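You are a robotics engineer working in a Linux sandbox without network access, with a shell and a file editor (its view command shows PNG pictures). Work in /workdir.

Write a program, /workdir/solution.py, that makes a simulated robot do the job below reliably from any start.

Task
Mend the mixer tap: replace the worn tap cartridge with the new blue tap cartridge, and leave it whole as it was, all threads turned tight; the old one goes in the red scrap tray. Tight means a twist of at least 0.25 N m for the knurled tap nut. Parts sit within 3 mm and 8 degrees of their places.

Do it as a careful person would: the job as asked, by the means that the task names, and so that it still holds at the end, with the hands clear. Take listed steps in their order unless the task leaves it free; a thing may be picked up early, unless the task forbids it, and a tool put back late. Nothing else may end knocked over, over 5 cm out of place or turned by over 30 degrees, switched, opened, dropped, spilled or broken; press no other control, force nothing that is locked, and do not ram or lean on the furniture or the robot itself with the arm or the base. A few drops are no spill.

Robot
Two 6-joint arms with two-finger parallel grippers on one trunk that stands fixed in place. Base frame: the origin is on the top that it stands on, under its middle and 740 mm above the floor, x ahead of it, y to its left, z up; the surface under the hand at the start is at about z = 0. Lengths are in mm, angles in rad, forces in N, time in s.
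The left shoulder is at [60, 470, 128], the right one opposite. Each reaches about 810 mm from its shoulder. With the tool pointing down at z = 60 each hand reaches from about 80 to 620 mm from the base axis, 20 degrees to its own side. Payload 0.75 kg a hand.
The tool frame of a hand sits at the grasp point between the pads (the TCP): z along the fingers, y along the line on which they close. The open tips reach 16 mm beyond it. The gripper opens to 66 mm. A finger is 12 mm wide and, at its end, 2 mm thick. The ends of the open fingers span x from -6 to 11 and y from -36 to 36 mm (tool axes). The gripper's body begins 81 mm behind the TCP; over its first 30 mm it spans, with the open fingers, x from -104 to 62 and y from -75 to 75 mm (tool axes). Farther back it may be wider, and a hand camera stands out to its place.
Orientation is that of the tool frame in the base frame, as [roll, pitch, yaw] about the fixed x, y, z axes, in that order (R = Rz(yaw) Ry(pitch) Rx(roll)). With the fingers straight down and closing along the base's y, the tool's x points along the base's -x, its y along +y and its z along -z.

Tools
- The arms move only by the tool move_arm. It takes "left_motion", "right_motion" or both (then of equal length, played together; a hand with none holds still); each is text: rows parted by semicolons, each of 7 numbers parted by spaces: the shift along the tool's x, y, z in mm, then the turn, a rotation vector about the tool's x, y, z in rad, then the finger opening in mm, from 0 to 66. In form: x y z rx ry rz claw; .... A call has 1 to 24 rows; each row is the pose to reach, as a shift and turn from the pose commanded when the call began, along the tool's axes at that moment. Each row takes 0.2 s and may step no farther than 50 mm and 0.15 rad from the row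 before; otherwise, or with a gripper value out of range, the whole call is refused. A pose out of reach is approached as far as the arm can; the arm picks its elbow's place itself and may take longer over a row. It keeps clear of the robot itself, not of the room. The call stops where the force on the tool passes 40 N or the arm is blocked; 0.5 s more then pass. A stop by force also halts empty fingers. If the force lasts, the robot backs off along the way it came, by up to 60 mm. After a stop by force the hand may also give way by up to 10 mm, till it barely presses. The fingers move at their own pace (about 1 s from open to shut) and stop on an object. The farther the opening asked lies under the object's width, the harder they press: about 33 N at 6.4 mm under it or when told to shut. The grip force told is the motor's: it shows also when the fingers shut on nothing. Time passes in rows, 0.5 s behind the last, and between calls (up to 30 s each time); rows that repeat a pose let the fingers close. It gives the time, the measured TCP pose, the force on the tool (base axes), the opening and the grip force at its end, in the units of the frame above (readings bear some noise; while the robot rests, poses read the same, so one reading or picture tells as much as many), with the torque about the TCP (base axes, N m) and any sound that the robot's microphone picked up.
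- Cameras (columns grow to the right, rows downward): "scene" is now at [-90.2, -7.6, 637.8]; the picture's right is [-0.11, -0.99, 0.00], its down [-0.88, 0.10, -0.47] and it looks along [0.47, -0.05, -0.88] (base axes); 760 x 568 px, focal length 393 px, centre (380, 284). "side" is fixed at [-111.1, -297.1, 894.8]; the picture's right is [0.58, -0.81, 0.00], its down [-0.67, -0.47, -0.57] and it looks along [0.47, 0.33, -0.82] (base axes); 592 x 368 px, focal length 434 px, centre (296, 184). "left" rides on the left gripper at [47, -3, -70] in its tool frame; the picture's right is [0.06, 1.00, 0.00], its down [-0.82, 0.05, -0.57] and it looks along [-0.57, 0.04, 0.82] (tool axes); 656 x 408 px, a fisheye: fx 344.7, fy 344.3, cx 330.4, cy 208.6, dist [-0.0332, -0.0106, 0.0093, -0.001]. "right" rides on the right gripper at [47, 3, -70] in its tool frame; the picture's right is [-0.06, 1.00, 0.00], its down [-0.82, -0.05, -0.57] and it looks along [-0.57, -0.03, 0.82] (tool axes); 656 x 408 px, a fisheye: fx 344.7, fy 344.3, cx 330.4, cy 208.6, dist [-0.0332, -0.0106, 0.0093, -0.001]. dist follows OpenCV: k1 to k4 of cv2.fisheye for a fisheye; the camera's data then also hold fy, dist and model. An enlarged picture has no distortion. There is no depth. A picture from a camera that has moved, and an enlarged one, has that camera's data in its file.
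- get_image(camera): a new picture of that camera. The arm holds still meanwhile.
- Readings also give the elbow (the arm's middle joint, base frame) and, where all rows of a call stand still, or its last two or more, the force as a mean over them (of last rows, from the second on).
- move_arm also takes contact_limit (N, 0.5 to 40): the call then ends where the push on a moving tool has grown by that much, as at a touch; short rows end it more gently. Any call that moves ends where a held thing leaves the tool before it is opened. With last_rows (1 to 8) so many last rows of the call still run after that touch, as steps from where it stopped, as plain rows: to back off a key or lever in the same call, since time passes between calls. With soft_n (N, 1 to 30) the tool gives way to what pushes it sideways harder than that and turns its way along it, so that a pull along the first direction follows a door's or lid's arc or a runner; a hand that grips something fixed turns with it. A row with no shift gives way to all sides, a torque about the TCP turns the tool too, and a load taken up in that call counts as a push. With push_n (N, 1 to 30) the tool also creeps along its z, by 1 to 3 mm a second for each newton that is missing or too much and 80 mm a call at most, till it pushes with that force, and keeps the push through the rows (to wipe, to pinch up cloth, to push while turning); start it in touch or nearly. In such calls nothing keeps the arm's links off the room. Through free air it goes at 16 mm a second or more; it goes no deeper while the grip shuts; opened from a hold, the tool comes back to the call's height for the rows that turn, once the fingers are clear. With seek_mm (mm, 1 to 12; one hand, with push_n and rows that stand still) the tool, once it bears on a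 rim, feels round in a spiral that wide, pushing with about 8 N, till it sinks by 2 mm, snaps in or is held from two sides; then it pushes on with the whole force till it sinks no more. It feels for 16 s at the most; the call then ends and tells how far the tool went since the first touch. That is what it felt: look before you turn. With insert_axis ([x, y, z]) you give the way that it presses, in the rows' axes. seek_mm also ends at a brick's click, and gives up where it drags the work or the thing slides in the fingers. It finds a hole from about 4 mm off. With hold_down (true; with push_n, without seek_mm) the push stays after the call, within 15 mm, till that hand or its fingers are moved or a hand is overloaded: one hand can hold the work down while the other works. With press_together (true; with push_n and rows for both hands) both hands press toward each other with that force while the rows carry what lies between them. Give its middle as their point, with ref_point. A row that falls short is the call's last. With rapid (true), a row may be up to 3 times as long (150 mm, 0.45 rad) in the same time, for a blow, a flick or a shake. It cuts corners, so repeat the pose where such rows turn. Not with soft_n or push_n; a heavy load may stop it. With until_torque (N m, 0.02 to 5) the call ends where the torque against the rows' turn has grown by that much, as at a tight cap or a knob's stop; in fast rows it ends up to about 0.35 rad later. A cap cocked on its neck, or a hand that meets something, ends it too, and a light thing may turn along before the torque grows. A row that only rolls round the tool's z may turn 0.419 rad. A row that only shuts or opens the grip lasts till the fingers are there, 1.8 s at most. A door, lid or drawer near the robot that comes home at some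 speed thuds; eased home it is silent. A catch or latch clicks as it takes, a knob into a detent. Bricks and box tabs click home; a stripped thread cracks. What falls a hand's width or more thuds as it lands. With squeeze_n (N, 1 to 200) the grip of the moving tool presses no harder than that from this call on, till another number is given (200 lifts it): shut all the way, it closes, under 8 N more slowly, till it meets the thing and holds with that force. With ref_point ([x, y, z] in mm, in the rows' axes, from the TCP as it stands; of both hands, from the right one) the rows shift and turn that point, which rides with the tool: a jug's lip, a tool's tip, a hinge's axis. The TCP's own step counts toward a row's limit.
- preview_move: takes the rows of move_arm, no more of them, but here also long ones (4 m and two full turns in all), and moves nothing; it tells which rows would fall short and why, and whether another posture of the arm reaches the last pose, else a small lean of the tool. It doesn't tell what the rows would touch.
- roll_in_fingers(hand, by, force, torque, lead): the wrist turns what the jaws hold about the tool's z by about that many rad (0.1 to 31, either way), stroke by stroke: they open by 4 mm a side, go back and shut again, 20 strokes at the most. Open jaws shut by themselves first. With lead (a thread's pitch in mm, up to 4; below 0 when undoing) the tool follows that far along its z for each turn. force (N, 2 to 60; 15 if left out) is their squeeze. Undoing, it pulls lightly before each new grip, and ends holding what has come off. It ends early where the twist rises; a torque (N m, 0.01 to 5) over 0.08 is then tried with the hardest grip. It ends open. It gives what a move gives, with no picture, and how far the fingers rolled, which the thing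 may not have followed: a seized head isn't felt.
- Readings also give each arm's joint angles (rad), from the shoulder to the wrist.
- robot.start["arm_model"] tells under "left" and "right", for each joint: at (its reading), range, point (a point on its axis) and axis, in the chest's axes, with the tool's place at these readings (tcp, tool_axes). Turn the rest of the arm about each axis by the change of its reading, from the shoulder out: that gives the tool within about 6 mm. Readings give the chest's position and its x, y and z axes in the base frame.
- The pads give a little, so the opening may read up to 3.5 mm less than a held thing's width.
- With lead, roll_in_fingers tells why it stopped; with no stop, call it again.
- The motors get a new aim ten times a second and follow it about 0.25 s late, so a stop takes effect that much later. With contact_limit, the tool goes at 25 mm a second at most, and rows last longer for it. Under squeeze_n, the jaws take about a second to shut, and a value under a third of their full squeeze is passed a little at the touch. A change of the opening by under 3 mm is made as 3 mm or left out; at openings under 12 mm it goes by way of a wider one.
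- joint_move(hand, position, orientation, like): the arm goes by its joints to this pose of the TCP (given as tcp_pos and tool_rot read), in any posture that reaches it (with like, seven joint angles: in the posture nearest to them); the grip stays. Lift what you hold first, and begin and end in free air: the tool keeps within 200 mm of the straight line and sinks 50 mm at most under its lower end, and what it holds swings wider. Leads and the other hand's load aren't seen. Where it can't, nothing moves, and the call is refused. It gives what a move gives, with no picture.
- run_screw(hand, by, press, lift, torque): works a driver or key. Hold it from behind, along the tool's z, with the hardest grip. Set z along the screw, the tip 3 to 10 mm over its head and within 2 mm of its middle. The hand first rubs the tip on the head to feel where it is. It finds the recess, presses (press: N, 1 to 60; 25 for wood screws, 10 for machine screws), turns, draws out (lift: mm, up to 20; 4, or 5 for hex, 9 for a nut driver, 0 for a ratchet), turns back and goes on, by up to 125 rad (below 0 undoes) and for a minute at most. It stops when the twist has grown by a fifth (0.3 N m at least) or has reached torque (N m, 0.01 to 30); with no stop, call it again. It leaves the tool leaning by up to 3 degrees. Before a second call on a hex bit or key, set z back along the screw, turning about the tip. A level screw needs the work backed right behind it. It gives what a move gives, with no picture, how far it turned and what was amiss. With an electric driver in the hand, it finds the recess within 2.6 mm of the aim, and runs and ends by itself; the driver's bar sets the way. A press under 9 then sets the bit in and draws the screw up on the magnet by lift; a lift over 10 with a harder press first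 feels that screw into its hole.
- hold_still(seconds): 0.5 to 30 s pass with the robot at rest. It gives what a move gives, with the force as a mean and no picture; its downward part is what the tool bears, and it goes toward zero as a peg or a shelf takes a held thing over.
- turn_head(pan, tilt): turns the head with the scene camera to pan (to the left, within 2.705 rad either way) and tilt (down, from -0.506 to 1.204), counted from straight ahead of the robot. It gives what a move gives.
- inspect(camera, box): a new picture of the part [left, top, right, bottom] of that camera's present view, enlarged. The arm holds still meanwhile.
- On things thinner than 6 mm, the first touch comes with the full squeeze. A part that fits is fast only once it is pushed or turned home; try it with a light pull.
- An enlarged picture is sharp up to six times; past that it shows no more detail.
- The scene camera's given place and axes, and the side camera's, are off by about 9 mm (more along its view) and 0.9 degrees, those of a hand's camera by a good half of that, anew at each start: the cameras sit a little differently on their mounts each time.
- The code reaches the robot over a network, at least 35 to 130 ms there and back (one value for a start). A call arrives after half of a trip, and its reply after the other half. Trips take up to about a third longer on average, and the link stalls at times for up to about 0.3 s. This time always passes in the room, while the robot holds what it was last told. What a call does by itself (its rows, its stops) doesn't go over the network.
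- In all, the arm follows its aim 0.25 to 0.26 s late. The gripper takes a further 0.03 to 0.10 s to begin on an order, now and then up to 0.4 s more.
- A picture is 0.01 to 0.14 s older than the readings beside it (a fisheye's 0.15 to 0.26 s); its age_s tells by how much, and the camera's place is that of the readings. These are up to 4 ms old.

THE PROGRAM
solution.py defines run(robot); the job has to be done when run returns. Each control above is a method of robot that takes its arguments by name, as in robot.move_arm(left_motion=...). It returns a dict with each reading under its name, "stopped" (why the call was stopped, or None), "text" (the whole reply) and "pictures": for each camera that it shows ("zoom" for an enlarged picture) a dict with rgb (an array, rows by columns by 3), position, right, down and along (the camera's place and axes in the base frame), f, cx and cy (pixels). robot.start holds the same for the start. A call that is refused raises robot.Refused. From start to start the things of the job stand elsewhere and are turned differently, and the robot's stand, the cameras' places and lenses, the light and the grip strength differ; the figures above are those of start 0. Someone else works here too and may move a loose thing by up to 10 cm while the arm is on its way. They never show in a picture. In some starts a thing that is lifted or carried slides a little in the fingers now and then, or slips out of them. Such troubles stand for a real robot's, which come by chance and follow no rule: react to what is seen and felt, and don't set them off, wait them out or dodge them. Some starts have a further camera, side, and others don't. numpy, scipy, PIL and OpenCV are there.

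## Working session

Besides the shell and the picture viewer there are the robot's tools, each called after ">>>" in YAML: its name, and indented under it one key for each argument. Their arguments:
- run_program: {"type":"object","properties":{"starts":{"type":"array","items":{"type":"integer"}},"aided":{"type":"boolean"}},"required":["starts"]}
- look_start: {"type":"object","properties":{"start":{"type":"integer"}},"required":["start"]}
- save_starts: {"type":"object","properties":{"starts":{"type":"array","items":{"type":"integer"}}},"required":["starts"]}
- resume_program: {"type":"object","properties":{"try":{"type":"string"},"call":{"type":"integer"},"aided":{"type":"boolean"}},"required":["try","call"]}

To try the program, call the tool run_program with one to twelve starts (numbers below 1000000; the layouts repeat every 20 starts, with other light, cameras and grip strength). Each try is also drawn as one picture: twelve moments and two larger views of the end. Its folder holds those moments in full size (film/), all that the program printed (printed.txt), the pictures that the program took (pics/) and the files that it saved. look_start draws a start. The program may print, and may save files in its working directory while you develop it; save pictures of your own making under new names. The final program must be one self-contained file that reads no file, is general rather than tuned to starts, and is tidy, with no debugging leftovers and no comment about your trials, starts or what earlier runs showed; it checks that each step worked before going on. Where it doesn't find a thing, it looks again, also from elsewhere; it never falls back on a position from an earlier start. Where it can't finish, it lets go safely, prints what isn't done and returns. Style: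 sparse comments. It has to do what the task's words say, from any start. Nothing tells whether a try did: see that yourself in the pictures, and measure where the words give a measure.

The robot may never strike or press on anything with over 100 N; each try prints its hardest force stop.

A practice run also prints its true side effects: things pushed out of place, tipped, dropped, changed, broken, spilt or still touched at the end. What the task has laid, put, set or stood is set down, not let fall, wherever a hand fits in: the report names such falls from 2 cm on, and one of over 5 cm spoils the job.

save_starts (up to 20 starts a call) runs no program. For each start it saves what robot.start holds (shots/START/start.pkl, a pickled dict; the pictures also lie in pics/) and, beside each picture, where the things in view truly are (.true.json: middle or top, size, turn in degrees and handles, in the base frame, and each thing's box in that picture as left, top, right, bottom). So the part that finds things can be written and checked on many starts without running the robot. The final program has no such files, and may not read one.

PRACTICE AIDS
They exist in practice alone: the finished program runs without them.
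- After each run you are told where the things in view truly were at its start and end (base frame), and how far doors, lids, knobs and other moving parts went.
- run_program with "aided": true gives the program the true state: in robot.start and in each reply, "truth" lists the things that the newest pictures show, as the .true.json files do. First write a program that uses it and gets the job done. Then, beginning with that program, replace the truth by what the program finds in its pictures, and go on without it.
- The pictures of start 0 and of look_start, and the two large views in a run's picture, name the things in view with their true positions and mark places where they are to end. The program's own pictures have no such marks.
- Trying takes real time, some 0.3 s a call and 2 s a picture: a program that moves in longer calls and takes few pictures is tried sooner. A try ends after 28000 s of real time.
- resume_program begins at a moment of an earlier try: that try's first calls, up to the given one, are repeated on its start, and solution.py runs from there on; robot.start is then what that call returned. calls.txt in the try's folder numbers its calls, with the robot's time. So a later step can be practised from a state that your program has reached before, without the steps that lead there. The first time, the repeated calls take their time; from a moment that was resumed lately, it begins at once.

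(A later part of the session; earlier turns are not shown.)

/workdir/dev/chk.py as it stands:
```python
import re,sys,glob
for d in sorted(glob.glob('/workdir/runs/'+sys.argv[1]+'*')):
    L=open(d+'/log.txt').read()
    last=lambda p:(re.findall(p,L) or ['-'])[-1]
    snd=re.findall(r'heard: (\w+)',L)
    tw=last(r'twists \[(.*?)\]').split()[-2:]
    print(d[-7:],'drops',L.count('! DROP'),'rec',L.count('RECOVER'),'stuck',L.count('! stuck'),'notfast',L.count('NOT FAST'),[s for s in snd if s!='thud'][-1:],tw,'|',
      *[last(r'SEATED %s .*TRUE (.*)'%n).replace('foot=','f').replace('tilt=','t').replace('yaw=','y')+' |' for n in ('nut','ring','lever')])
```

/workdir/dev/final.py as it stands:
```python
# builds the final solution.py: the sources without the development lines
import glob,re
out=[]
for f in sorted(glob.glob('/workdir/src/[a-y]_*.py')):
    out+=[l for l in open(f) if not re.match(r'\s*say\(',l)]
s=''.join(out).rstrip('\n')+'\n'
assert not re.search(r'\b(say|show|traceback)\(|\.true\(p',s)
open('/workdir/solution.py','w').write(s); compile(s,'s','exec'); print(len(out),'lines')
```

```bash
cd /workdir && python dev/chk.py 070; grep -E '^!|preview [0-9]' runs/070_*/log.txt | cut -c1-200; grep -n -B14 -A22 -iE "force on the tool|stopped" runs/070_start378/log.txt | grep -v " pic " | cut -c1-210 | head -70
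```

```text
tart372 drops 0 rec 0 stuck 0 notfast 0 ['snap'] ['0.45', '0.54'] | c=0 0 130 f117 y-101 t0 | c=0 0 148 f144 y0 t0 | c=-34 0 178 f167 y0 t0 |
tart373 drops 0 rec 0 stuck 0 notfast 0 ['snap'] ['0.44', '0.51'] | c=0 0 130 f117 y-85 t0 | c=0 0 148 f144 y0 t0 | c=-34 0 178 f167 y0 t0 |
tart374 drops 0 rec 0 stuck 0 notfast 0 ['snap'] ['0.32', '0.53'] | c=0 0 130 f117 y-65 t0 | c=1 0 148 f144 y0 t0 | c=-34 0 178 f167 y0 t0 |
tart375 drops 0 rec 0 stuck 0 notfast 0 ['snap'] ['0.36', '0.48'] | c=0 0 130 f117 y-102 t0 | c=0 0 148 f144 y0 t0 | c=-34 0 178 f167 y0 t0 |
tart376 drops 0 rec 1 stuck 0 notfast 0 ['snap'] ['0.4', '0.45'] | c=0 0 130 f117 y111 t0 | c=0 0 148 f144 y0 t0 | c=-34 0 178 f167 y0 t0 |
tart377 drops 0 rec 0 stuck 0 notfast 0 ['snap'] ['0.43', '0.53'] | c=0 0 130 f117 y-96 t0 | c=0 0 148 f144 y0 t0 | c=-34 0 178 f167 y0 t0 |
tart378 drops 0 rec 1 stuck 3 notfast 1 ['snap'] ['0.4', '0.45'] | c=0 0 130 f117 y-82 t0 | c=0 1 148 f144 y0 t0 | c=-34 0 178 f167 y1 t0 |
tart379 drops 0 rec 1 stuck 0 notfast 0 ['snap'] ['0.43', '0.5'] | c=0 0 130 f117 y-105 t0 | c=0 1 148 f144 y0 t0 | c=-34 0 178 f167 y0 t0 |
tart380 drops 0 rec 0 stuck 0 notfast 0 ['snap'] ['0.43', '0.53'] | c=0 0 130 f117 y-74 t0 | c=0 0 148 f144 y0 t0 | c=-34 0 178 f167 y0 t0 |
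tart381 drops 0 rec 0 stuck 0 notfast 0 ['snap'] ['0.43', '0.51'] | c=0 0 130 f117 y-104 t0 | c=-1 0 148 f144 y0 t0 | c=-34 0 178 f167 y0 t0 |
tart382 drops 0 rec 0 stuck 1 notfast 0 ['snap'] ['0.42', '0.52'] | c=0 0 130 f117 y-84 t0 | c=0 0 148 f144 y0 t0 | c=-34 0 178 f167 y0 t0 |
tart383 drops 0 rec 0 stuck 1 notfast 0 ['snap'] ['0.45', '0.46'] | c=0 0 130 f117 y-87 t0 | c=0 0 148 f144 y0 t0 | c=-34 0 178 f167 y0 t0 |
runs/070_start376/log.txt:! RECOVER nut the nut slipped out of the fingers [-9.6 -267.3 46.1 | 2.2 2.4 -179.9]
runs/070_start376/log.txt:   preview 9 right hand would fall short: row 7, 8, 9 (row 7: joint 6 at its end (1 is at the shoulder); short by 11.0 mm and 2.042 rad; another posture of the arm reaches th
runs/070_start376/log.txt:   preview 6 right hand would fall short: row 1 (row 1: joint 5 at its end (1 is at the shoulder); short by 4.0 mm and 0.0 rad; another posture of the arm reaches the last po
runs/070_start376/log.txt:   preview 6 right hand would fall short: row 1 (row 1: joint 5 at its end (1 is at the shoulder); short by 4.0 mm and 0.0 rad; another posture of the arm reaches the last po
runs/070_start378/log.txt:! stuck [0.0 4.0 22.9 | -0.5 -2.2 0.6]
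runs/070_start378/log.txt:! stuck [0.4 2.7 12.0 | -0.1 -1.0 0.0]
runs/070_start378/log.txt:! stuck [1.8 3.1 9.6 | -0.7 -1.1 -0.2]
runs/070_start378/log.txt:! NOT FAST lever
runs/070_start378/log.txt:! RECOVER lever the lever is not home [0.2 -0.4 227.5 | 0.4 0.3 179.9]
runs/070_start379/log.txt:! RECOVER lever the lever slipped out of the fingers [-138.6 -102.2 42.3 | 12.4 -1.3 -178.9]
runs/070_start382/log.txt:! stuck [0.0 1.7 6.8 | 0.2 -0.7 0.1]
runs/070_start383/log.txt:! stuck [0.9 3.0 12.4 | -0.3 -1.3 -0.2]
452-  #344 t=405.9 r 11 [ 0.   0.   0.   0.   0.   2.7 40. ] {'until_torque': 0.2} p=[246.8, -46.9, 138.7] w=47.9 g=26.9 F=[0.3, 4.6, -0.1] T=[0.09, -0.56, 0.01] 
453-   turned 9.34 [1.4 2.1 135.7 | 0.2 -0.2 66.4] [ 0.09 -0.56  0.01] None
454-  #345 t=408.7 r 11 [ 0.    0.    0.    0.    0.    2.56 40.  ] {'until_torque': 0.2} p=[246.6, -50.2, 138.4] w=47.6 g=26.6 F=[-2.9, -4.0, 0.0] T=[0.37, -0.6, 0.03] 
455-   turned 11.89 [1.1 -1.1 135.5 | 0.7 0.6 -80.3] [ 0.37 -0.6   0.03] None
456-  #346 t=409.6 r 1 [ 0.  0.  0.  0.  0.  0. 65.]  p=[245.9, -49.8, 138.6] w=64.8 g=0.1 F=[0.0, -0.4, 0.1] T=[-0.18, 0.03, -0.01] 
457-  #347 t=413.0 r 14 [ 0.    0.    0.    0.    0.   -5.26 65.  ]  p=[246.0, -49.2, 138.4] w=64.8 g=0.0 F=[1.9, 2.8, 1.4] T=[-0.12, 0.1, 0.03] 
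458-  #348 t=414.9 r 2 [ 0.  0.  0.  0.  0.  0. 40.]  p=[245.6, -49.0, 138.3] w=47.6 g=32.8 F=[0.4, 1.4, -0.2] T=[-0.11, -0.21, -0.03] 
459-  #349 t=417.6 r 11 [ 0.   0.   0.   0.   0.   2.7 40. ] {'until_torque': 0.2} p=[246.4, -47.7, 138.2] w=47.6 g=32.8 F=[-0.1, 0.7, 0.6] T=[0.18, -0.44, 0.03] 
460-   turned 14.58 [0.9 1.4 135.2 | 0.4 0.1 66.0] [ 0.18 -0.44  0.03] None
461-  #350 t=422.2 r 20 [ 0.    0.    0.    0.    0.    2.55 40.  ] {'until_torque': 0.2} p=[246.5, -49.1, 137.7] w=47.6 g=33.1 F=[0.9, 0.8, 0.2] T=[0.28, -0.27, 0.04] 
462-   turned 17.13 [1.0 -0.1 134.8 | 0.7 0.5 -80.2] [ 0.28 -0.27  0.04] None
463-  #351 t=423.2 r 1 [ 0.  0.  0.  0.  0.  0. 65.]  p=[245.8, -49.7, 137.7] w=64.8 g=0.1 F=[-0.1, 0.0, -0.9] T=[0.12, -0.11, -0.01] 
464-  #352 t=426.5 r 14 [ 0.    0.    0.    0.    0.   -5.25 65.  ]  p=[245.9, -49.6, 137.8] w=64.8 g=0.1 F=[-0.6, 0.2, 0.3] T=[-0.03, 0.04, -0.01] 
465-  #353 t=427.9 r 2 [ 0.  0.  0.  0.  0.  0. 40.]  p=[245.5, -49.2, 137.7] w=47.6 g=26.5 F=[-1.0, -2.7, 0.1] T=[0.39, 0.12, 0.0] 
466:  #354 t=432.1 r 21 [ 0.   0.   0.   0.   0.   2.7 40. ] {'until_torque': 0.2} p=[246.0, -47.5, 138.0] w=47.6 g=27.1 F=[-1.7, -2.4, -0.6] T=[0.15, -0.35, -0.34] stopped in row 18 (right hand): the torque gr
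467:   turned 19.24 [0.5 1.5 135.0 | 0.6 0.1 99.7] [ 0.15 -0.35 -0.34] stopped in row 18 (right hand): the torque grew by the amount asked; the commanded pose is now the measured one
468-  #355 t=432.8 r 1 [ 0.    0.    0.    0.    0.    0.03 40.  ]  p=[246.0, -47.4, 138.0] w=47.6 g=26.3 F=[-1.9, -4.1, 0.4] T=[0.32, -0.52, -0.08] 
469-  #356 t=433.6 r 1 [ 0.    0.    0.    0.    0.    0.03 40.  ]  p=[246.0, -47.4, 138.0] w=47.6 g=26.4 F=[-1.1, -3.4, -0.3] T=[0.36, -0.3, 0.12] 
470-  #357 t=434.4 r 1 [ 0.    0.    0.    0.    0.    0.03 40.  ]  p=[246.0, -47.4, 138.0] w=47.6 g=26.7 F=[2.0, 2.3, 0.2] T=[0.08, -0.12, 0.44] 
471-  #358 t=435.1 r 1 [ 0.    0.    0.    0.    0.    0.03 40.  ]  p=[246.0, -47.4, 138.0] w=47.6 g=26.7 F=[-0.1, -1.1, -0.2] T=[0.11, 0.03, 0.49] 
472-   twists [ 0.   -0.12  0.08  0.4   0.45] 0.04
473-   fast nut
474-  #359 t=436.3 r 2 [ 0.  0.  0.  0.  0.  0. 66.]  p=[246.0, -47.4, 138.0] w=65.8 g=0.0 F=[-1.5, -2.8, -0.7] T=[0.11, -0.06, 0.0] 
475-  #360 t=437.3 r 2 [-0.    0.    0.01 -0.    0.   -0.05 66.  ]  p=[245.8, -47.9, 138.1] w=65.8 g=0.1 F=[1.2, 1.8, 0.2] T=[-0.12, 0.07, 0.01] 
476-  #361 t=438.9 r 5 [ 0.   0.   0.   0.   0.   1.7 66. ]  p=[245.3, -47.7, 137.9] w=65.8 g=0.1 F=[-0.5, -1.4, -0.2] T=[0.01, 0.0, -0.04] 
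477-  #362 t=441.4 r 10 [  3.29   1.8  -80.31  -0.01  -0.     0.01  66.  ]  p=[245.5, -48.9, 208.6] w=65.8 g=0.1 F=[-0.2, -0.8, -3.8] T=[0.16, -0.06, -0.01] 
478-  #363 t=442.4 r 2 [ 0.87 -0.37 -9.61 -0.01 -0.02 -0.01 66.  ]  p=[246.1, -50.2, 216.8] w=65.8 g=0.1 F=[1.0, 2.7, -1.5] T=[-0.13, 0.09, 0.0] 
480-   sight jump [ 0.12 -0.61 -0.82]
481-   SEATED nut [0.1 0.0 -0.5 | 0.4 0.0 -0.0] 0.78 TRUE c=0 0 130 foot=117 yaw=-82 tilt=0
482-PUT ON ring
485-   grasp right [0.0 0.0 0.0 | 0.0 0.0 0.0] 0 0 45.0
486-  #367 t=446.4 r 13 [155.33 -82.13 141.28   0.     0.01   0.02  45.  ]  p=[87.6, -119.6, 88.7] w=44.8 g=0.1 F=[0.8, 0.9, 2.2] T=[-0.12, 0.03, -0.01] 
487-  #368 t=447.1 r 1 [ 1.08 -5.21 12.38  0.04  0.02  0.   45.  ]  p=[84.7, -123.6, 75.9] w=44.8 g=0.0 F=[-0.3, 0.3, 1.5] T=[-0.15, -0.04, 0.02] 
489-   on table ring [88.8 -128.2 -0.8 | -0.2 -0.0 0.4] 0.73 TRUE c=88 -127 5 foot=0 yaw=0 tilt=0
--
543-   in hand ring [0.8 -0.2 -0.1 | 0.6 0.0 0.0] 0.82 at [-1.0 -1.1 159.3 | 0.4 0.7 0.1] TRUE c=-1 -1 165 foot=160 yaw=0 tilt=0 [0.82]
544-  #410 t=482.6 r 1 [-0.86  0.86 -0.06 -0.01 -0.01  0.   19.  ]  p=[246.1, -49.0, 179.5] w=28.0 g=30.7 F=[-1.0, -1.4, 0.1] T=[-0.11, 0.1, 0.02] 
546-   sight jump [-0.21 -0.08 -0.16]
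547-   in hand ring [0.8 -0.2 -0.2 | 0.8 0.0 0.0] 0.81 at [-0.3 -0.5 159.3 | 0.4 0.5 0.1] TRUE c=-1 0 165 foot=160 yaw=0 tilt=0 [0.81]
548-  #412 t=483.7 r 1 [-0.22  0.27  1.75 -0.01 -0.01  0.   19.  ]  p=[247.6, -46.5, 176.9] w=28.0 g=30.8 F=[3.0, 4.3, 2.0] T=[-0.11, 0.09, 0.03] 
549-  #413 t=484.5 r 1 [ 1.25 -2.18 -0.02  0.    0.    0.   19.  ]  p=[246.9, -49.2, 172.3] w=28.0 g=30.9 F=[3.2, 6.4, 1.9] T=[-0.04, 0.07, 0.02] 
550-  #414 t=485.3 r 1 [ 0.69  0.76 -5.4  -0.01 -0.   -0.   19.  ]  p=[246.3, -49.3, 172.4] w=28.0 g=30.9 F=[1.5, 3.2, -1.6] T=[0.18, -0.01, 0.02] 
551-  #415 t=486.1 r 1 [ 0.11  0.87 -5.33 -0.01 -0.   -0.   19.  ]  p=[245.9, -50.2, 177.4] w=28.0 g=30.7 F=[1.2, 3.2, -0.9] T=[-0.1, 0.02, 0.0] 
552-  #416 t=486.9 r 1 [-0.38  1.55 -0.02 -0.01  0.   -0.   19.  ]  p=[244.8, -48.5, 178.4] w=28.0 g=30.7 F=[0.5, 0.9, -1.7] T=[-0.16, 0.04, 0.01] 
553-   lined up [-1.6 0.2 14.1 | 0.3 -0.0 -0.1]
554-  #417 t=488.6 r 6 [ 0.  0.  0.  0.  0.  0. 19.] {'push_n': 4, 'insert_axis': array([-0.02, -0.04,  1.  ])} p=[246.2, -45.7, 173.7] w=28.0 g=31.1 F=[3.8, 5.4, 7.3] T=[-0.26, 0.05, 0.01] 
555-  #418 t=490.4 r 6 [ 0.  0.  0.  0.  0.  0. 19.] {'push_n': 4, 'insert_axis': array([-0.01, -0.06,  1.  ])} p=[246.3, -45.6, 173.7] w=28.0 g=30.6 F=[3.3, 4.8, 7.5] T=[-0.26, 0.04, 0.0] 
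556-   sunk [0.0 3.4 9.3 | -0.3 -1.4 -0.1] [3.3 4.8 7.5]
557:  #419 t=495.7 r 6 [ 0.  0.  0.  0.  0.  0. 19.] {'push_n': 4, 'insert_axis': array([-0.01, -0.06,  1.  ]), 'seek_mm': 3} p=[246.2, -49.2, 164.1] w=28.0 g=31.4 F=[-0.2, -0.6, -1.2] T=[0.08, -0.12, 0.01] the
558-  #420 t=497.5 r 6 [ 0.  0.  0.  0.  0.  0. 19.] {'push_n': 4, 'insert_axis': array([-0.01, -0.08,  1.  ])} p=[246.4, -48.5, 164.1] w=28.0 g=30.8 F=[-1.6, -3.2, 6.7] T=[-0.08, -0.01, -0.06] 
559-   pressed [0.1 0.8 -0.4 | -0.6 -2.6 0.1] [-1.6 -3.2  6.7]
561-   sight jump [-0.15  0.27  0.26]
562-   in hand ring [0.9 -0.2 -0.2 | 0.5 -0.1 0.0] 0.79 at [0.2 1.1 143.9 | -0.9 -2.7 0.1] TRUE c=0 1 149 foot=144 yaw=0 tilt=3 [0.79]
563-   fast ring
564-  #422 t=499.6 r 2 [ 0.  0.  0.  0.  0.  0. 66.]  p=[245.7, -48.0, 163.0] w=66.1 g=0.0 F=[-1.6, -1.3, 1.0] T=[0.16, 0.01, 0.03] 
565-  #423 t=500.6 r 2 [-0.73 -0.36 -1.17  0.    0.    0.   66.  ]  p=[245.5, -48.7, 162.9] w=66.1 g=0.0 F=[-1.0, -1.2, -0.3] T=[0.13, -0.07, 0.0] 
566-  #424 t=502.7 r 8 [ -0.86   4.57 -54.93   0.05   0.02  -0.    66.  ]  p=[245.9, -50.1, 214.5] w=66.1 g=0.0 F=[-2.8, -6.6, -2.4] T=[0.15, -0.05, -0.02] 
567-  #425 t=503.7 r 2 [ 0.8   0.92 -3.51 -0.01  0.    0.   66.  ]  p=[246.2, -49.6, 219.5] w=66.1 g=0.1 F=[-3.2, -6.6, -3.5] T=[0.14, -0.08, -0.04] 
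569-   sight jump [ 0.07 -0.62 -0.52]
570-   SEATED ring [0.1 0.7 -0.1 | -0.3 -0.0 -0.0] 0.7 TRUE c=0 1 148 foot=144 yaw=0 tilt=0
571-PUT ON dome
574-   grasp right [0.0 0.0 0.0 | 0.0 0.0 0.0] 0 0 66
575-  #429 t=507.3 r 11 [ -74.76 -150.98   92.39   -0.01   -0.01    0.02   66.  ]  p=[315.3, -195.1, 115.7] w=66.1 g=0.1 F=[4.6, 4.9, 0.4] T=[-0.1, 0.13, 0.02] 
577-   on table dome [315.8 -199.7 -0.2 | 0.5 -0.0 0.2] 0.74 TRUE c=317 -200 31 foot=0 yaw=0 tilt=0
578-  #431 t=508.6 r 2 [-2.99 -2.9  15.79 -0.   -0.01 -0.   66.  ]  p=[317.8, -196.9, 104.3] w=66.1 g=0.1 F=[2.0, 1.9, 0.8] T=[-0.06, 0.14, -0.01] 
579-  #432 t=509.3 r 1 [-0.11 -1.17 11.54  0.01  0.01  0.   66.  ]  p=[318.6, -197.2, 96.6] w=66.1 g=0.2 F=[0.2, 0.4, 3.1] T=[-0.09, 0.09, 0.02] 
--
676-   in hand lever [-1.2 0.1 -0.7 | 2.4 -0.3 0.3] 0.67 at [0.3 -0.8 186.8 | 0.1 0.1 -0.2] TRUE c=-35 0 198 foot=186 yaw=-1 tilt=1 [0.67]
677-  #506 t=577.7 r 1 [ 0.39  0.66  2.34 -0.   -0.   -0.   20.  ]  p=[248.6, -47.7, 209.2] w=31.1 g=33.2 F=[4.0, 6.9, 0.7] T=[-0.09, 0.05, -0.01] 
678-  #507 t=578.5 r 1 [ 0.92 -1.4   4.43  0.01  0.   -0.01 20.  ]  p=[248.5, -49.4, 207.3] w=31.1 g=33.7 F=[2.7, 7.6, 1.7] T=[-0.13, 0.09, -0.02] 
```

```bash
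cd /workdir && sed -n '/PUT ON lever/,$p' runs/070_start378/log.txt | grep -v " pic " | cut -c1-250 | sed -n '25,140p'
```

```text
  #500 t=573.5 r 1 [-0.62 -0.4   1.53 -0.01  0.    0.   20.  ]  p=[246.8, -48.1, 213.9] w=31.1 g=33.3 F=[2.1, 3.6, 2.1] T=[-0.16, -0.01, 0.02] 
  #501 t=574.3 r 1 [-0.54 -0.88  2.71 -0.01 -0.    0.   20.  ]  p=[246.5, -48.2, 206.7] w=31.1 g=33.2 F=[1.1, 5.8, 2.4] T=[-0.18, -0.01, -0.02] 
  #502 t=575.0 r 1 [-1.09 -0.7  -0.1  -0.01 -0.    0.   20.  ]  p=[248.2, -48.1, 201.9] w=31.1 g=32.8 F=[2.8, 8.8, 1.9] T=[-0.08, 0.06, 0.06] 
  #503 t=575.8 r 1 [ 0.58 -0.6  -6.29 -0.   -0.    0.   20.  ]  p=[247.5, -50.2, 203.4] w=31.1 g=33.0 F=[1.1, 2.7, -3.2] T=[0.11, -0.09, 0.06] 
  #504 t=576.5 r 1 [-0.04  1.45 -4.73 -0.01 -0.   -0.   20.  ]  p=[248.0, -49.6, 208.0] w=31.1 g=32.7 F=[1.1, -0.4, -4.7] T=[0.15, -0.07, 0.01] 
   sight jump [-0.37  0.22 -0.47]
   in hand lever [-1.2 0.1 -0.7 | 2.4 -0.3 0.3] 0.67 at [0.3 -0.8 186.8 | 0.1 0.1 -0.2] TRUE c=-35 0 198 foot=186 yaw=-1 tilt=1 [0.67]
  #506 t=577.7 r 1 [ 0.39  0.66  2.34 -0.   -0.   -0.   20.  ]  p=[248.6, -47.7, 209.2] w=31.1 g=33.2 F=[4.0, 6.9, 0.7] T=[-0.09, 0.05, -0.01] 
  #507 t=578.5 r 1 [ 0.92 -1.4   4.43  0.01  0.   -0.01 20.  ]  p=[248.5, -49.4, 207.3] w=31.1 g=33.7 F=[2.7, 7.6, 1.7] T=[-0.13, 0.09, -0.02] 
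  #508 t=579.3 r 1 [ 0.81  0.38  2.64  0.    0.    0.   20.  ]  p=[248.7, -48.9, 206.1] w=31.1 g=33.1 F=[3.1, 7.5, 0.8] T=[-0.12, 0.06, 0.04] 
  #509 t=580.0 r 1 [ 0.99 -0.04  1.39  0.    0.    0.   20.  ]  p=[248.2, -48.7, 206.1] w=31.1 g=33.2 F=[3.1, 6.0, 1.4] T=[0.01, -0.07, 0.01] 
   lined up [0.5 0.2 17.9 | -0.1 -0.3 0.0]
  #510 t=581.8 r 6 [ 0.  0.  0.  0.  0.  0. 20.] {'push_n': 18, 'insert_axis': array([ 0.02, -0.03,  1.  ])} p=[247.5, -48.7, 188.5] w=31.1 g=32.9 F=[0.8, 3.1, 14.6] T=[-0.22, 0.18, 0.05] 
  #511 t=583.6 r 6 [ 0.  0.  0.  0.  0.  0. 20.] {'push_n': 18, 'insert_axis': array([ 0.02, -0.06,  1.  ])} p=[247.6, -48.8, 187.3] w=31.1 g=32.6 F=[-0.2, -0.7, 18.4] T=[-0.31, 0.19, 0.09] 
   pressed [0.1 0.6 -1.2 | -1.1 -2.5 0.4] [-0.2 -0.7 18.4]
  #512 t=585.3 r 6 [ 0.  0.  0.  0.  0.  0. 20.] {'push_n': 25, 'insert_axis': array([ 0.03, -0.07,  1.  ])} p=[247.6, -48.9, 187.1] w=31.1 g=32.6 F=[0.2, -2.7, 27.9] T=[-0.4, 0.22, 0.06] 
   sight jump [ 0.28 -0.16  1.18]
   in hand lever [-1.4 0.1 -0.3 | 1.1 -0.3 0.2] 0.59 at [0.1 1.0 167.1 | -2.7 -3.4 0.3] TRUE c=-35 0 175 foot=159 yaw=0 tilt=6 [0.59]
! NOT FAST lever
  #514 t=586.6 r 2 [ 0.  0.  0.  0.  0.  0. 66.]  p=[246.7, -46.8, 181.6] w=59.1 g=0.0 F=[1.4, 2.1, 1.8] T=[0.01, -0.06, -0.01] stopped in row 1 (right hand): the force on the tool passed its limit at 40 N (the readings are from after the stop); the 
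  #515 t=588.1 r 2 [-1.16 -1.58 -5.62 -0.   -0.    0.   66.  ]  p=[247.8, -49.5, 181.2] w=66.1 g=0.1 F=[2.3, 6.4, 1.4] T=[-0.12, 0.11, -0.02] 
  #516 t=590.1 r 7 [ -2.08   4.17 -44.12   0.05   0.04   0.    66.  ]  p=[247.2, -51.3, 230.8] w=66.1 g=0.0 F=[-3.6, -7.3, -2.9] T=[0.14, -0.11, -0.03] 
  #517 t=591.1 r 2 [ 2.09  2.16 -0.03  0.    0.02 -0.   66.  ]  p=[245.2, -49.2, 230.6] w=66.1 g=0.0 F=[-3.6, -6.3, -4.4] T=[0.1, -0.12, 0.0] 
   sight jump [-0.19 -0.32 -0.64]
   SEATED lever [-0.3 0.2 2.7 | -3.0 -1.2 0.8] 0.69 TRUE c=-35 0 175 foot=160 yaw=1 tilt=5
! RECOVER lever the lever is not home [0.2 -0.4 227.5 | 0.4 0.3 179.9]
  #519 t=595.0 r 2 [ 0.  0.  0.  0.  0.  0. 66.]  p=[245.5, -48.9, 230.9] w=66.1 g=0.0 F=[-3.1, -4.9, -3.3] T=[0.09, -0.12, -0.01] 
  #520 t=595.9 r 2 [ 0.29 -0.33  0.3   0.    0.    0.   66.  ]  p=[245.5, -48.8, 231.0] w=66.1 g=0.2 F=[-3.2, -4.6, -2.5] T=[0.11, -0.08, -0.04] 
  #521 t=596.9 r 2 [  0.37   0.85 -22.33   0.    -0.    -0.    66.  ]  p=[245.7, -49.2, 253.2] w=66.1 g=0.1 F=[-4.1, -7.8, -4.5] T=[0.09, -0.09, -0.07] 
  #522 t=597.9 r 2 [ 0.68  0.13  0.02  0.    0.01 -0.   66.  ]  p=[244.3, -48.6, 253.4] w=66.1 g=0.1 F=[-3.4, -7.9, -4.6] T=[0.15, -0.09, 0.01] 
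   sight jump [ 0.06  0.27 -0.3 ]
   SEATED lever [-0.1 -0.0 1.7 | -2.0 0.0 0.7] 0.66 TRUE c=-35 0 175 foot=160 yaw=1 tilt=5
  #524 t=599.6 r 3 [-1.79 -1.69 34.46 -0.   -0.04 -0.01 46.  ]  p=[249.0, -46.1, 211.4] w=45.8 g=0.1 F=[4.9, 9.5, 2.5] T=[-0.12, 0.1, 0.01] 
  #525 t=600.4 r 1 [ 3.87 -2.57 -7.55 -0.01 -0.01 -0.   46.  ]  p=[245.1, -49.4, 219.0] w=45.8 g=0.0 F=[3.5, 8.9, 2.9] T=[-0.14, 0.08, 0.0] 
   sight jump [ 0.6   0.39 -0.29]
  #527 t=601.4 r 1 [ 0.11  0.41  7.82 -0.   -0.    0.   46.  ]  p=[244.8, -50.3, 210.8] w=45.8 g=0.0 F=[4.2, 8.3, 2.5] T=[-0.12, 0.14, 0.01] 
  #528 t=602.1 r 1 [-0.47  1.47  6.66 -0.   -0.    0.   46.  ]  p=[245.5, -48.6, 208.5] w=45.8 g=0.0 F=[2.6, 6.2, 2.4] T=[-0.14, 0.11, -0.01] 
  #529 t=602.9 r 1 [ 0.1  -0.34  8.25  0.    0.   -0.01 46.  ]  p=[245.0, -48.2, 198.6] w=45.8 g=0.1 F=[3.3, 6.2, 1.2] T=[-0.11, 0.14, 0.0] 
   sight jump [-0.18 -0.87  2.53]
  #531 t=603.8 r 1 [-0.94 -1.15  4.77  0.01  0.01 -0.   46.  ]  p=[244.2, -49.1, 197.1] w=45.8 g=0.0 F=[1.5, 4.7, 2.1] T=[-0.15, -0.03, -0.02] 
  #532 t=604.6 r 1 [-1.84 -0.36  7.36  0.    0.    0.01 46.  ]  p=[245.2, -48.2, 194.2] w=45.8 g=0.0 F=[0.9, 1.8, 2.7] T=[-0.17, 0.03, 0.03] 
  #533 t=605.4 r 1 [-0.94 -1.24  6.37  0.01  0.    0.01 46.  ]  p=[246.5, -50.1, 188.3] w=45.8 g=0.1 F=[0.7, 1.4, 2.7] T=[-0.11, 0.07, 0.0] 
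  #534 t=606.3 r 1 [ 0.24  0.91  1.55  0.    0.    0.   46.  ]  p=[245.2, -50.2, 183.7] w=45.8 g=0.0 F=[-1.7, -4.3, -1.7] T=[0.02, -0.09, 0.01] 
  #535 t=607.1 r 1 [-1.08  1.18 -3.07 -0.01 -0.01 -0.   46.  ]  p=[245.7, -49.9, 184.1] w=45.8 g=0.0 F=[-2.6, -5.7, -2.5] T=[0.05, 0.06, 0.01] 
  #536 t=607.9 r 1 [-0.67  0.81 -0.01 -0.01 -0.01 -0.   46.  ]  p=[247.1, -48.0, 184.5] w=45.8 g=0.1 F=[-0.3, 0.9, 0.6] T=[-0.08, 0.07, -0.01] 
  #537 t=608.6 r 1 [ 0.74 -1.1   0.01  0.   -0.   -0.   46.  ]  p=[247.9, -48.6, 184.6] w=45.8 g=0.1 F=[-1.0, -1.9, -1.0] T=[0.14, -0.02, 0.0] 
  #538 t=609.4 r 1 [ 1.54 -0.52  0.   -0.    0.   -0.   46.  ]  p=[247.9, -48.7, 184.6] w=45.8 g=0.0 F=[1.6, 2.4, 1.1] T=[0.09, 0.0, -0.01] 
  #539 t=610.6 r 2 [ 0.  0.  0.  0.  0.  0. 20.]  p=[248.2, -48.5, 184.2] w=31.1 g=32.7 F=[3.0, 5.8, 3.1] T=[-0.14, 0.1, 0.02] 
  #540 t=612.5 r 7 [ -0.42   1.02 -28.14  -0.    -0.    -0.    20.  ]  p=[246.3, -50.5, 206.3] w=31.1 g=32.9 F=[-1.8, -2.9, -3.8] T=[0.13, -0.05, -0.05] 
  #541 t=613.5 r 2 [-0.81  1.55 -6.19 -0.01  0.04  0.01 20.  ]  p=[246.8, -50.2, 220.6] w=31.1 g=33.0 F=[-2.8, -6.9, -4.2] T=[0.12, -0.13, 0.0] 
   sight jump [-0.47 -0.04 -1.78]
   in hand lever [-1.2 -0.3 2.6 | 0.3 0.1 0.1] 0.63 at [-1.5 -1.6 203.2 | -0.3 -0.3 0.3] TRUE c=-37 -2 213 foot=200 yaw=1 tilt=3 [0.63]
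  #543 t=615.0 r 2 [-1.78  1.33  8.97  0.01  0.01  0.01 20.  ]  p=[248.4, -47.1, 216.7] w=31.1 g=32.9 F=[0.4, 0.7, 1.5] T=[-0.15, -0.02, 0.0] 
  #544 t=615.9 r 2 [ 0.02 -1.14 -5.06  0.02 -0.    0.   20.  ]  p=[249.1, -49.9, 216.6] w=31.1 g=33.1 F=[-2.8, -6.7, -4.6] T=[0.16, -0.05, 0.03] 
   sight jump [ 0.66 -0.72 -0.14]
   in hand lever [-1.3 -0.3 2.7 | 0.3 0.1 0.2] 0.65 at [0.8 -1.7 199.2 | 0.3 0.8 -0.4] TRUE c=-34 -1 209 foot=197 yaw=0 tilt=2 [0.65]
  #546 t=617.1 r 1 [ 0.86  1.5   1.82 -0.01 -0.01 -0.01 20.  ]  p=[249.4, -47.1, 214.6] w=31.1 g=33.2 F=[2.3, 3.4, 0.5] T=[-0.16, 0.0, 0.0] 
  #547 t=617.9 r 1 [ 1.08 -1.3   1.7  -0.   -0.   -0.   20.  ]  p=[248.7, -47.0, 208.9] w=31.1 g=32.8 F=[3.5, 5.7, 1.7] T=[-0.13, 0.09, -0.04] 
  #548 t=618.6 r 1 [ 0.34 -1.35  2.79 -0.   -0.   -0.   20.  ]  p=[248.2, -47.9, 203.8] w=31.1 g=33.1 F=[3.8, 8.8, 1.0] T=[-0.13, 0.08, 0.04] 
   sight jump [-0.41 -0.26  0.57]
   in hand lever [-1.2 -0.3 2.6 | 0.3 0.1 0.2] 0.66 at [-0.3 0.3 186.9 | 0.2 0.5 0.0] TRUE c=-35 1 196 foot=184 yaw=0 tilt=2 [0.66]
  #550 t=619.9 r 1 [-0.29 -0.45  2.31 -0.01 -0.    0.   20.  ]  p=[248.2, -48.0, 200.4] w=31.1 g=32.6 F=[3.7, 9.2, 1.4] T=[-0.14, 0.05, 0.03] 
   lined up [-0.2 0.2 16.4 | -0.1 0.1 0.3]
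  #551 t=621.6 r 6 [ 0.  0.  0.  0.  0.  0. 20.] {'push_n': 18, 'insert_axis': array([-0.02, -0.03,  1.  ])} p=[248.4, -48.3, 184.9] w=31.1 g=33.5 F=[0.5, -0.1, 13.1] T=[-0.25, 0.12, 0.03] 
  #552 t=623.4 r 6 [ 0.  0.  0.  0.  0.  0. 20.] {'push_n': 18, 'insert_axis': array([-0.01, -0.06,  1.  ])} p=[248.6, -49.0, 183.8] w=31.1 g=33.0 F=[-0.6, -3.0, 18.4] T=[-0.55, 0.28, 0.03] heard: snap
   pressed [0.4 -0.3 -0.4 | -1.2 -2.4 0.4] [-0.6 -3.  18.4]
   sight jump [-0.13 -0.82 -0.35]
   in hand lever [-1.2 -0.1 3.3 | 2.0 0.7 0.3] 0.54 at [0.4 -0.3 166.9 | 0.5 -1.9 0.5] TRUE c=-35 0 177 foot=166 yaw=1 tilt=1 [0.54]
   fast lever
  #554 t=626.1 r 2 [ 0.  0.  0.  0.  0.  0. 66.]  p=[248.3, -49.5, 183.8] w=66.1 g=0.0 F=[-0.8, -3.8, -2.8] T=[0.11, -0.07, 0.03] 
  #555 t=627.1 r 2 [-0.29  0.5   0.04 -0.   -0.   -0.   66.  ]  p=[248.8, -48.4, 173.4] w=66.1 g=0.0 F=[1.1, 0.4, 2.7] T=[-0.14, 0.08, 0.01] 
  #556 t=629.2 r 8 [  1.08   3.63 -52.44   0.02  -0.01   0.    66.  ]  p=[247.5, -49.3, 220.3] w=66.1 g=0.0 F=[-2.8, -6.6, -4.1] T=[0.16, -0.02, 0.03] 
  #557 t=630.2 r 2 [ 2.36  0.87 -5.76  0.    0.03 -0.01 66.  ]  p=[244.3, -48.5, 226.3] w=66.1 g=0.1 F=[-3.6, -7.3, -3.4] T=[0.07, -0.08, 0.0] 
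   sight jump [ 0.2   0.36 -0.14]
   SEATED lever [0.6 -0.5 1.3 | -0.4 0.1 0.2] 0.62 TRUE c=-34 0 178 foot=167 yaw=1 tilt=0
  #559 t=634.6 r 16 [ -36.28 -355.22  -91.21   -0.     -0.04    0.     66.  ]  p=[279.8, -404.7, 300.8] w=66.1 g=0.1 F=[2.7, 1.9, 1.8] T=[0.02, -0.18, -0.01] 
```

```bash
cd /workdir && python dev/final.py && awk 'length>120' solution.py | head; grep -nE "say\(|show\(|traceback|\.true\(part|truth|open\(|pickle" solution.py | head; python -m pyflakes solution.py 2>/dev/null; wc -l solution.py; cp solution.py dev/final_v18.py; rm -rf dev/src_v18; cp -r src dev/src_v18; diff dev/final_v17.py solution.py
```

```text
1618 lines
1618 solution.py
351a352
>         self.lookout = downward([280, np.sign(self.shoulder[1]) * 410, 300])
468,469c469,471
<         path = self.commands([shift(z=max(0, 150 - T[2, 3])) @ P for P in self.line(T)[1:]])
<         path += self.commands([inward @ T])
---
>         turns, above = self.line(T), shift(z=max(0, 150 - T[2, 3])) @ T
>         places = np.linspace(self.lookout[:3, 3], above[:3, 3], len(turns))
>         path = self.commands([pose(P[:3, :3], p) for P, p in zip(turns, places)] + [inward @ T])
908a911,915
> def alike(T, others, within):
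>     """How many of the other poses are much the same as T."""
>     return sum(norm(gap(T, other) * [1, 1, 1, 60, 60, 60]) < within for other in others)
> 
> 
917c924
<         self.before, self.misses = [], []
---
>         self.before, self.misses, self.barred = [], [], []
982c989
<                 return arm.glide(*arm.line(self.lookout(arm)), rest=1)
---
>                 return arm.glide(*arm.line(arm.lookout), rest=1)
1206c1213
<             if look_up(room, apply(X, part.sides[side].points)).min() <= 12:
---
>             if look_up(room, apply(X, part.sides[side].points)).min() <= 12 or alike(X @ grasp, self.barred, 60):
1210c1217,1219
<                 if margin == 14 and any(way.side == part.after[side] for way in self.ways(part, X, side, arms[-1:])):
---
>                 if margin < 14 or all(way.side != part.after[side] for way in self.ways(part, X, side, arms[-1:])):
>                     tight.append((X, margin))
>                 elif arms[0].reaches(X @ grasp):
1212c1221,1222
<                 tight.append((X, margin))
---
>                 else:
>                     self.barred.append(X @ grasp)
1219a1230
>         """Over whatever is in the way; if stopped, back again and then higher and wider of the robot's own body."""
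1221c1232
<         for margin in (0, 40):
---
>         for margin, detour in ((0, 0), (40, 0.35)):
1223c1234,1235
<             for T in path:
---
>             for T, phase in zip(path, np.linspace(0, np.pi, len(path))):
>                 T[:3, 3] += detour * np.sin(phase) * gap(T, arm.lookout)[:3]
1236a1249
>         self.barred.append(goal)
1239,1242d1251
<     @staticmethod
<     def lookout(arm):
<         return downward([280, np.sign(arm.shoulder[1]) * 410, 300])
< 
1244,1245c1253,1254
<         if norm(gap(arm.T, self.lookout(arm))[:3]) > 100:
<             self.travel(arm, self.lookout(arm))
---
>         if norm(gap(arm.T, arm.lookout)[:3]) > 100:
>             self.travel(arm, arm.lookout)
1276d1284
<                     tried = sum(norm(gap(X @ grasp, other) * [1, 1, 1, 60, 60, 60]) < 25 for other in self.misses)
1278c1286
<                     total = cost + norm(offset) + abs(angle) / 2 + 15 * tried + tight
---
>                     total = cost + norm(offset) + abs(angle) / 2 + 15 * alike(X @ grasp, self.misses, 25) + tight
1300c1308
<             if seen is None and (reach > 10 or not part.side and grasp[2, 2] < -0.95):
---
>             if seen is None and (reach > 10 or height and not part.side and grasp[2, 2] < -0.95):
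1304a1313
>                 self.misses.pop()
1561c1570
<         for _ in range(7):
---
>         for attempt in range(10):
1564a1574,1575
>                 if attempt > 6:
>                     break
1568,1569d1578
<         with contextlib.suppress(*self.mishaps):
<             self.free_hand(part, isinstance(trouble, Lost))
1576c1585
<                 arm.glide(*arm.line(self.lookout(arm) @ spin(yaw)), rest=1)
---
>                 arm.glide(*arm.line(arm.lookout @ spin(yaw)), rest=1)
```

>>> run_program:
  starts: [484,485,486,487,488,489,490,491,494,496,500,503]

```text
start 484: the program ran to its end; ended at 622 s after 539 calls; force stops 0; side effects: none; picture: runs/071_start484/film.png
truly, at the start (base frame, mm): blue tap cartridge middle [119.0, -328.0, 40.0], turned -171.0 degrees; chrome dome middle [250.0, -50.0, 131.0], turned -90.0 degrees; mixer lever middle [216.0, -50.0, 178.0], turned -90.0 degrees; red scrap tray top [220.0, 280.0, 4.0], turned -90.0 degrees; mixer tap leaflet middle [470.0, 3.0, 133.0], turned -88.0 degrees; red scrap tray middle [220.0, 280.0, 13.0], turned -90.0 degrees
truly, at the end (base frame, mm): blue tap cartridge middle [248.0, -50.0, 140.0], turned -90.0 degrees; chrome dome middle [250.0, -50.0, 131.0], turned -91.0 degrees; mixer lever middle [216.0, -50.0, 178.0], turned -90.0 degrees; worn tap cartridge middle [215.0, 286.0, 44.0], turned -90.0 degrees; red scrap tray top [220.0, 280.0, 4.0], turned -90.0 degrees; red scrap tray middle [220.0, 280.0, 13.0], turned -90.0 degrees
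The tap is mended and the worn cartridge is in the tray.

start 485: the program ran to its end; ended at 599 s after 519 calls; force stops 0; side effects: none; picture: runs/071_start485/film.png
truly, at the start (base frame, mm): blue tap cartridge middle [127.0, -115.0, 40.0], turned 137.0 degrees; chrome dome middle [250.0, -150.0, 131.0], turned -90.0 degrees; mixer lever middle [215.0, -150.0, 178.0], turned -90.0 degrees; red scrap tray top [220.0, 180.0, 4.0], turned -90.0 degrees; mixer tap leaflet middle [474.0, -280.0, 133.0], turned -100.0 degrees; red scrap tray middle [220.0, 180.0, 13.0], turned -90.0 degrees
truly, at the end (base frame, mm): blue tap cartridge middle [248.0, -150.0, 140.0], turned -90.0 degrees; chrome dome middle [250.0, -150.0, 131.0], turned -88.0 degrees; mixer lever middle [215.0, -150.0, 178.0], turned -90.0 degrees; worn tap cartridge middle [211.0, 196.0, 44.0], turned -90.0 degrees; red scrap tray top [220.0, 180.0, 4.0], turned -90.0 degrees; mixer tap leaflet middle [474.0, -280.0, 133.0], turned -100.0 degrees; red scrap tray middle [220.0, 180.0, 13.0], turned -90.0 degrees
The tap is mended and the worn cartridge is in the tray.

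start 486: the program ran to its end; ended at 551 s after 459 calls; force stops 0; side effects: none; picture: runs/071_start486/film.png
truly, at the start (base frame, mm): blue tap cartridge middle [178.0, -224.0, 40.0], turned -26.0 degrees; chrome dome middle [200.0, -100.0, 131.0], turned -90.0 degrees; mixer lever middle [166.0, -100.0, 178.0], turned -90.0 degrees; red scrap tray top [170.0, 230.0, 4.0], turned -90.0 degrees; mixer tap leaflet middle [428.0, -59.0, 133.0], turned -83.0 degrees; red scrap tray middle [170.0, 230.0, 13.0], turned -90.0 degrees
truly, at the end (base frame, mm): blue tap cartridge middle [198.0, -100.0, 140.0], turned -90.0 degrees; chrome dome middle [200.0, -100.0, 131.0], turned -89.0 degrees; mixer lever middle [166.0, -100.0, 178.0], turned -90.0 degrees; worn tap cartridge middle [160.0, 241.0, 44.0], turned -91.0 degrees; red scrap tray top [170.0, 230.0, 4.0], turned -90.0 degrees; red scrap tray middle [170.0, 230.0, 13.0], turned -90.0 degrees; mixer tap leaflet middle [428.0, -59.0, 133.0], turned -83.0 degrees
The tap is mended and the worn cartridge is in the tray.

start 487: the program ran to its end; ended at 544 s after 481 calls; force stops 0; side effects: none; picture: runs/071_start487/film.png
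truly, at the start (base frame, mm): blue tap cartridge middle [55.0, -275.0, 40.0], turned -77.0 degrees; chrome dome middle [200.0, -100.0, 131.0], turned -90.0 degrees; mixer lever middle [165.0, -100.0, 178.0], turned -90.0 degrees; red scrap tray top [170.0, 230.0, 4.0], turned -90.0 degrees; mixer tap leaflet middle [422.0, 11.0, 133.0], turned -72.0 degrees; red scrap tray middle [170.0, 230.0, 13.0], turned -90.0 degrees
truly, at the end (base frame, mm): blue tap cartridge middle [198.0, -100.0, 140.0], turned -91.0 degrees; chrome dome middle [199.0, -100.0, 131.0], turned -90.0 degrees; mixer lever middle [166.0, -99.0, 178.0], turned -91.0 degrees; worn tap cartridge middle [159.0, 233.0, 44.0], turned -90.0 degrees; red scrap tray top [170.0, 230.0, 4.0], turned -90.0 degrees; red scrap tray middle [170.0, 230.0, 13.0], turned -90.0 degrees
The tap is mended and the worn cartridge is in the tray.

start 488: the program ran to its end; ended at 574 s after 493 calls; force stops 0; side effects: none; picture: runs/071_start488/film.png
truly, at the start (base frame, mm): blue tap cartridge middle [232.0, -306.0, 40.0], turned -105.0 degrees; chrome dome middle [250.0, -50.0, 131.0], turned -90.0 degrees; mixer lever middle [216.0, -50.0, 178.0], turned -90.0 degrees; red scrap tray top [220.0, 280.0, 4.0], turned -90.0 degrees; mixer tap leaflet middle [511.0, -173.0, 133.0], turned -95.0 degrees; red scrap tray middle [220.0, 280.0, 13.0], turned -90.0 degrees
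truly, at the end (base frame, mm): blue tap cartridge middle [248.0, -49.0, 140.0], turned -90.0 degrees; chrome dome middle [250.0, -50.0, 131.0], turned -91.0 degrees; mixer lever middle [216.0, -50.0, 178.0], turned -90.0 degrees; worn tap cartridge middle [202.0, 289.0, 44.0], turned -90.0 degrees; red scrap tray top [220.0, 280.0, 4.0], turned -90.0 degrees; red scrap tray middle [220.0, 280.0, 13.0], turned -90.0 degrees; mixer tap leaflet middle [511.0, -173.0, 133.0], turned -95.0 degrees
The tap is mended and the worn cartridge is in the tray.

start 489: the program ran to its end; ended at 612 s after 505 calls; force stops 0; side effects: none; picture: runs/071_start489/film.png
truly, at the start (base frame, mm): blue tap cartridge middle [240.0, -188.0, 40.0], turned 80.0 degrees; chrome dome middle [250.0, -50.0, 131.0], turned -90.0 degrees; mixer lever middle [216.0, -50.0, 178.0], turned -90.0 degrees; red scrap tray top [220.0, 280.0, 4.0], turned -90.0 degrees; mixer tap leaflet middle [496.0, 47.0, 133.0], turned -109.0 degrees; red scrap tray middle [220.0, 280.0, 13.0], turned -90.0 degrees
truly, at the end (base frame, mm): blue tap cartridge middle [248.0, -50.0, 140.0], turned -91.0 degrees; chrome dome middle [250.0, -51.0, 131.0], turned -91.0 degrees; mixer lever middle [216.0, -50.0, 178.0], turned -90.0 degrees; worn tap cartridge middle [213.0, 289.0, 44.0], turned -89.0 degrees; red scrap tray top [220.0, 280.0, 4.0], turned -90.0 degrees; red scrap tray middle [220.0, 280.0, 13.0], turned -90.0 degrees
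The tap is mended and the worn cartridge is in the tray.

start 490: the program ran to its end; ended at 578 s after 448 calls; force stops 0; side effects: none; picture: runs/071_start490/film.png
truly, at the start (base frame, mm): blue tap cartridge middle [117.0, -248.0, 40.0], turned 154.0 degrees; chrome dome middle [200.0, -100.0, 131.0], turned -90.0 degrees; mixer lever middle [166.0, -100.0, 178.0], turned -90.0 degrees; red scrap tray top [170.0, 230.0, 4.0], turned -90.0 degrees; mixer tap leaflet middle [422.0, -60.0, 133.0], turned -100.0 degrees; red scrap tray middle [170.0, 230.0, 13.0], turned -90.0 degrees
truly, at the end (base frame, mm): blue tap cartridge middle [198.0, -99.0, 140.0], turned -90.0 degrees; chrome dome middle [200.0, -99.0, 131.0], turned -90.0 degrees; mixer lever middle [166.0, -100.0, 178.0], turned -91.0 degrees; worn tap cartridge middle [155.0, 240.0, 44.0], turned -89.0 degrees; red scrap tray top [170.0, 230.0, 4.0], turned -90.0 degrees; red scrap tray middle [170.0, 230.0, 13.0], turned -90.0 degrees; mixer tap leaflet middle [422.0, -60.0, 133.0], turned -100.0 degrees
The tap is mended and the worn cartridge is in the tray.

start 491: the program ran to its end; ended at 577 s after 489 calls; force stops 0; side effects: none; picture: runs/071_start491/film.png
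truly, at the start (base frame, mm): blue tap cartridge middle [324.0, -282.0, 40.0], turned 14.0 degrees; chrome dome middle [250.0, -50.0, 131.0], turned -90.0 degrees; mixer lever middle [216.0, -50.0, 178.0], turned -90.0 degrees; red scrap tray top [220.0, 280.0, 4.0], turned -90.0 degrees; mixer tap leaflet middle [529.0, 25.0, 133.0], turned -83.0 degrees; red scrap tray middle [220.0, 280.0, 13.0], turned -90.0 degrees
truly, at the end (base frame, mm): blue tap cartridge middle [248.0, -49.0, 140.0], turned -89.0 degrees; chrome dome middle [251.0, -50.0, 131.0], turned -90.0 degrees; mixer lever middle [216.0, -50.0, 178.0], turned -90.0 degrees; worn tap cartridge middle [210.0, 292.0, 44.0], turned -91.0 degrees; red scrap tray top [220.0, 280.0, 4.0], turned -90.0 degrees; red scrap tray middle [220.0, 280.0, 13.0], turned -90.0 degrees
The tap is mended and the worn cartridge is in the tray.

start 494: the program ran to its end; ended at 567 s after 492 calls; force stops 0; side effects: none; picture: runs/071_start494/film.png
truly, at the start (base frame, mm): blue tap cartridge middle [196.0, -172.0, 40.0], turned 154.0 degrees; chrome dome middle [350.0, -150.0, 131.0], turned -90.0 degrees; mixer lever middle [315.0, -150.0, 178.0], turned -90.0 degrees; red scrap tray top [320.0, 180.0, 4.0], turned -90.0 degrees; mixer tap leaflet middle [571.0, -246.0, 133.0], turned -88.0 degrees; red scrap tray middle [320.0, 180.0, 13.0], turned -90.0 degrees
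truly, at the end (base frame, mm): blue tap cartridge middle [348.0, -150.0, 140.0], turned -90.0 degrees; chrome dome middle [350.0, -149.0, 131.0], turned -89.0 degrees; mixer lever middle [315.0, -150.0, 178.0], turned -90.0 degrees; worn tap cartridge middle [305.0, 193.0, 44.0], turned -90.0 degrees; red scrap tray top [320.0, 180.0, 4.0], turned -90.0 degrees; red scrap tray middle [320.0, 180.0, 13.0], turned -90.0 degrees; mixer tap leaflet middle [571.0, -246.0, 133.0], turned -88.0 degrees
The tap is mended and the worn cartridge is in the tray.

start 496: the program ran to its end; ended at 632 s after 509 calls; force stops 0; side effects: none; picture: runs/071_start496/film.png
truly, at the start (base frame, mm): blue tap cartridge middle [110.0, -289.0, 40.0], turned -81.0 degrees; chrome dome middle [250.0, -50.0, 131.0], turned -90.0 degrees; mixer lever middle [216.0, -50.0, 178.0], turned -90.0 degrees; red scrap tray top [220.0, 280.0, 4.0], turned -90.0 degrees; mixer tap leaflet middle [470.0, -55.0, 133.0], turned -108.0 degrees; red scrap tray middle [220.0, 280.0, 13.0], turned -90.0 degrees
truly, at the end (base frame, mm): blue tap cartridge middle [248.0, -50.0, 140.0], turned -90.0 degrees; chrome dome middle [251.0, -50.0, 131.0], turned -90.0 degrees; mixer lever middle [216.0, -50.0, 178.0], turned -89.0 degrees; worn tap cartridge middle [206.0, 278.0, 44.0], turned -88.0 degrees; red scrap tray top [220.0, 280.0, 4.0], turned -90.0 degrees; red scrap tray middle [220.0, 280.0, 13.0], turned -90.0 degrees
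The tap is mended and the worn cartridge is in the tray.

start 500: the program ran to its end; ended at 628 s after 529 calls; force stops 0; side effects: none; picture: runs/071_start500/film.png
truly, at the start (base frame, mm): blue tap cartridge middle [213.0, -172.0, 40.0], turned -172.0 degrees; chrome dome middle [350.0, -150.0, 131.0], turned -90.0 degrees; mixer lever middle [316.0, -150.0, 178.0], turned -90.0 degrees; red scrap tray top [320.0, 180.0, 4.0], turned -90.0 degrees; red scrap tray middle [320.0, 180.0, 13.0], turned -90.0 degrees
truly, at the end (base frame, mm): blue tap cartridge middle [348.0, -150.0, 140.0], turned -90.0 degrees; chrome dome middle [350.0, -151.0, 131.0], turned -89.0 degrees; mixer lever middle [316.0, -150.0, 178.0], turned -90.0 degrees; worn tap cartridge middle [317.0, 198.0, 44.0], turned -90.0 degrees; red scrap tray top [320.0, 180.0, 4.0], turned -90.0 degrees; red scrap tray middle [320.0, 180.0, 13.0], turned -90.0 degrees
The tap is mended and the worn cartridge is in the tray.

start 503: the program ran to its end; ended at 544 s after 461 calls; force stops 0; side effects: none; picture: runs/071_start503/film.png
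truly, at the start (base frame, mm): blue tap cartridge middle [104.0, -254.0, 40.0], turned -64.0 degrees; chrome dome middle [250.0, -50.0, 131.0], turned -90.0 degrees; mixer lever middle [216.0, -50.0, 178.0], turned -90.0 degrees; red scrap tray top [220.0, 280.0, 4.0], turned -90.0 degrees; mixer tap leaflet middle [471.0, -128.0, 133.0], turned -103.0 degrees; red scrap tray middle [220.0, 280.0, 13.0], turned -90.0 degrees
truly, at the end (base frame, mm): blue tap cartridge middle [248.0, -49.0, 140.0], turned -90.0 degrees; chrome dome middle [251.0, -49.0, 131.0], turned -90.0 degrees; mixer lever middle [216.0, -50.0, 178.0], turned -90.0 degrees; worn tap cartridge middle [219.0, 296.0, 44.0], turned -91.0 degrees; red scrap tray top [220.0, 280.0, 4.0], turned -90.0 degrees; red scrap tray middle [220.0, 280.0, 13.0], turned -90.0 degrees; mixer tap leaflet middle [471.0, -128.0, 133.0], turned -103.0 degrees
The tap is mended and the worn cartridge is in the tray.
```

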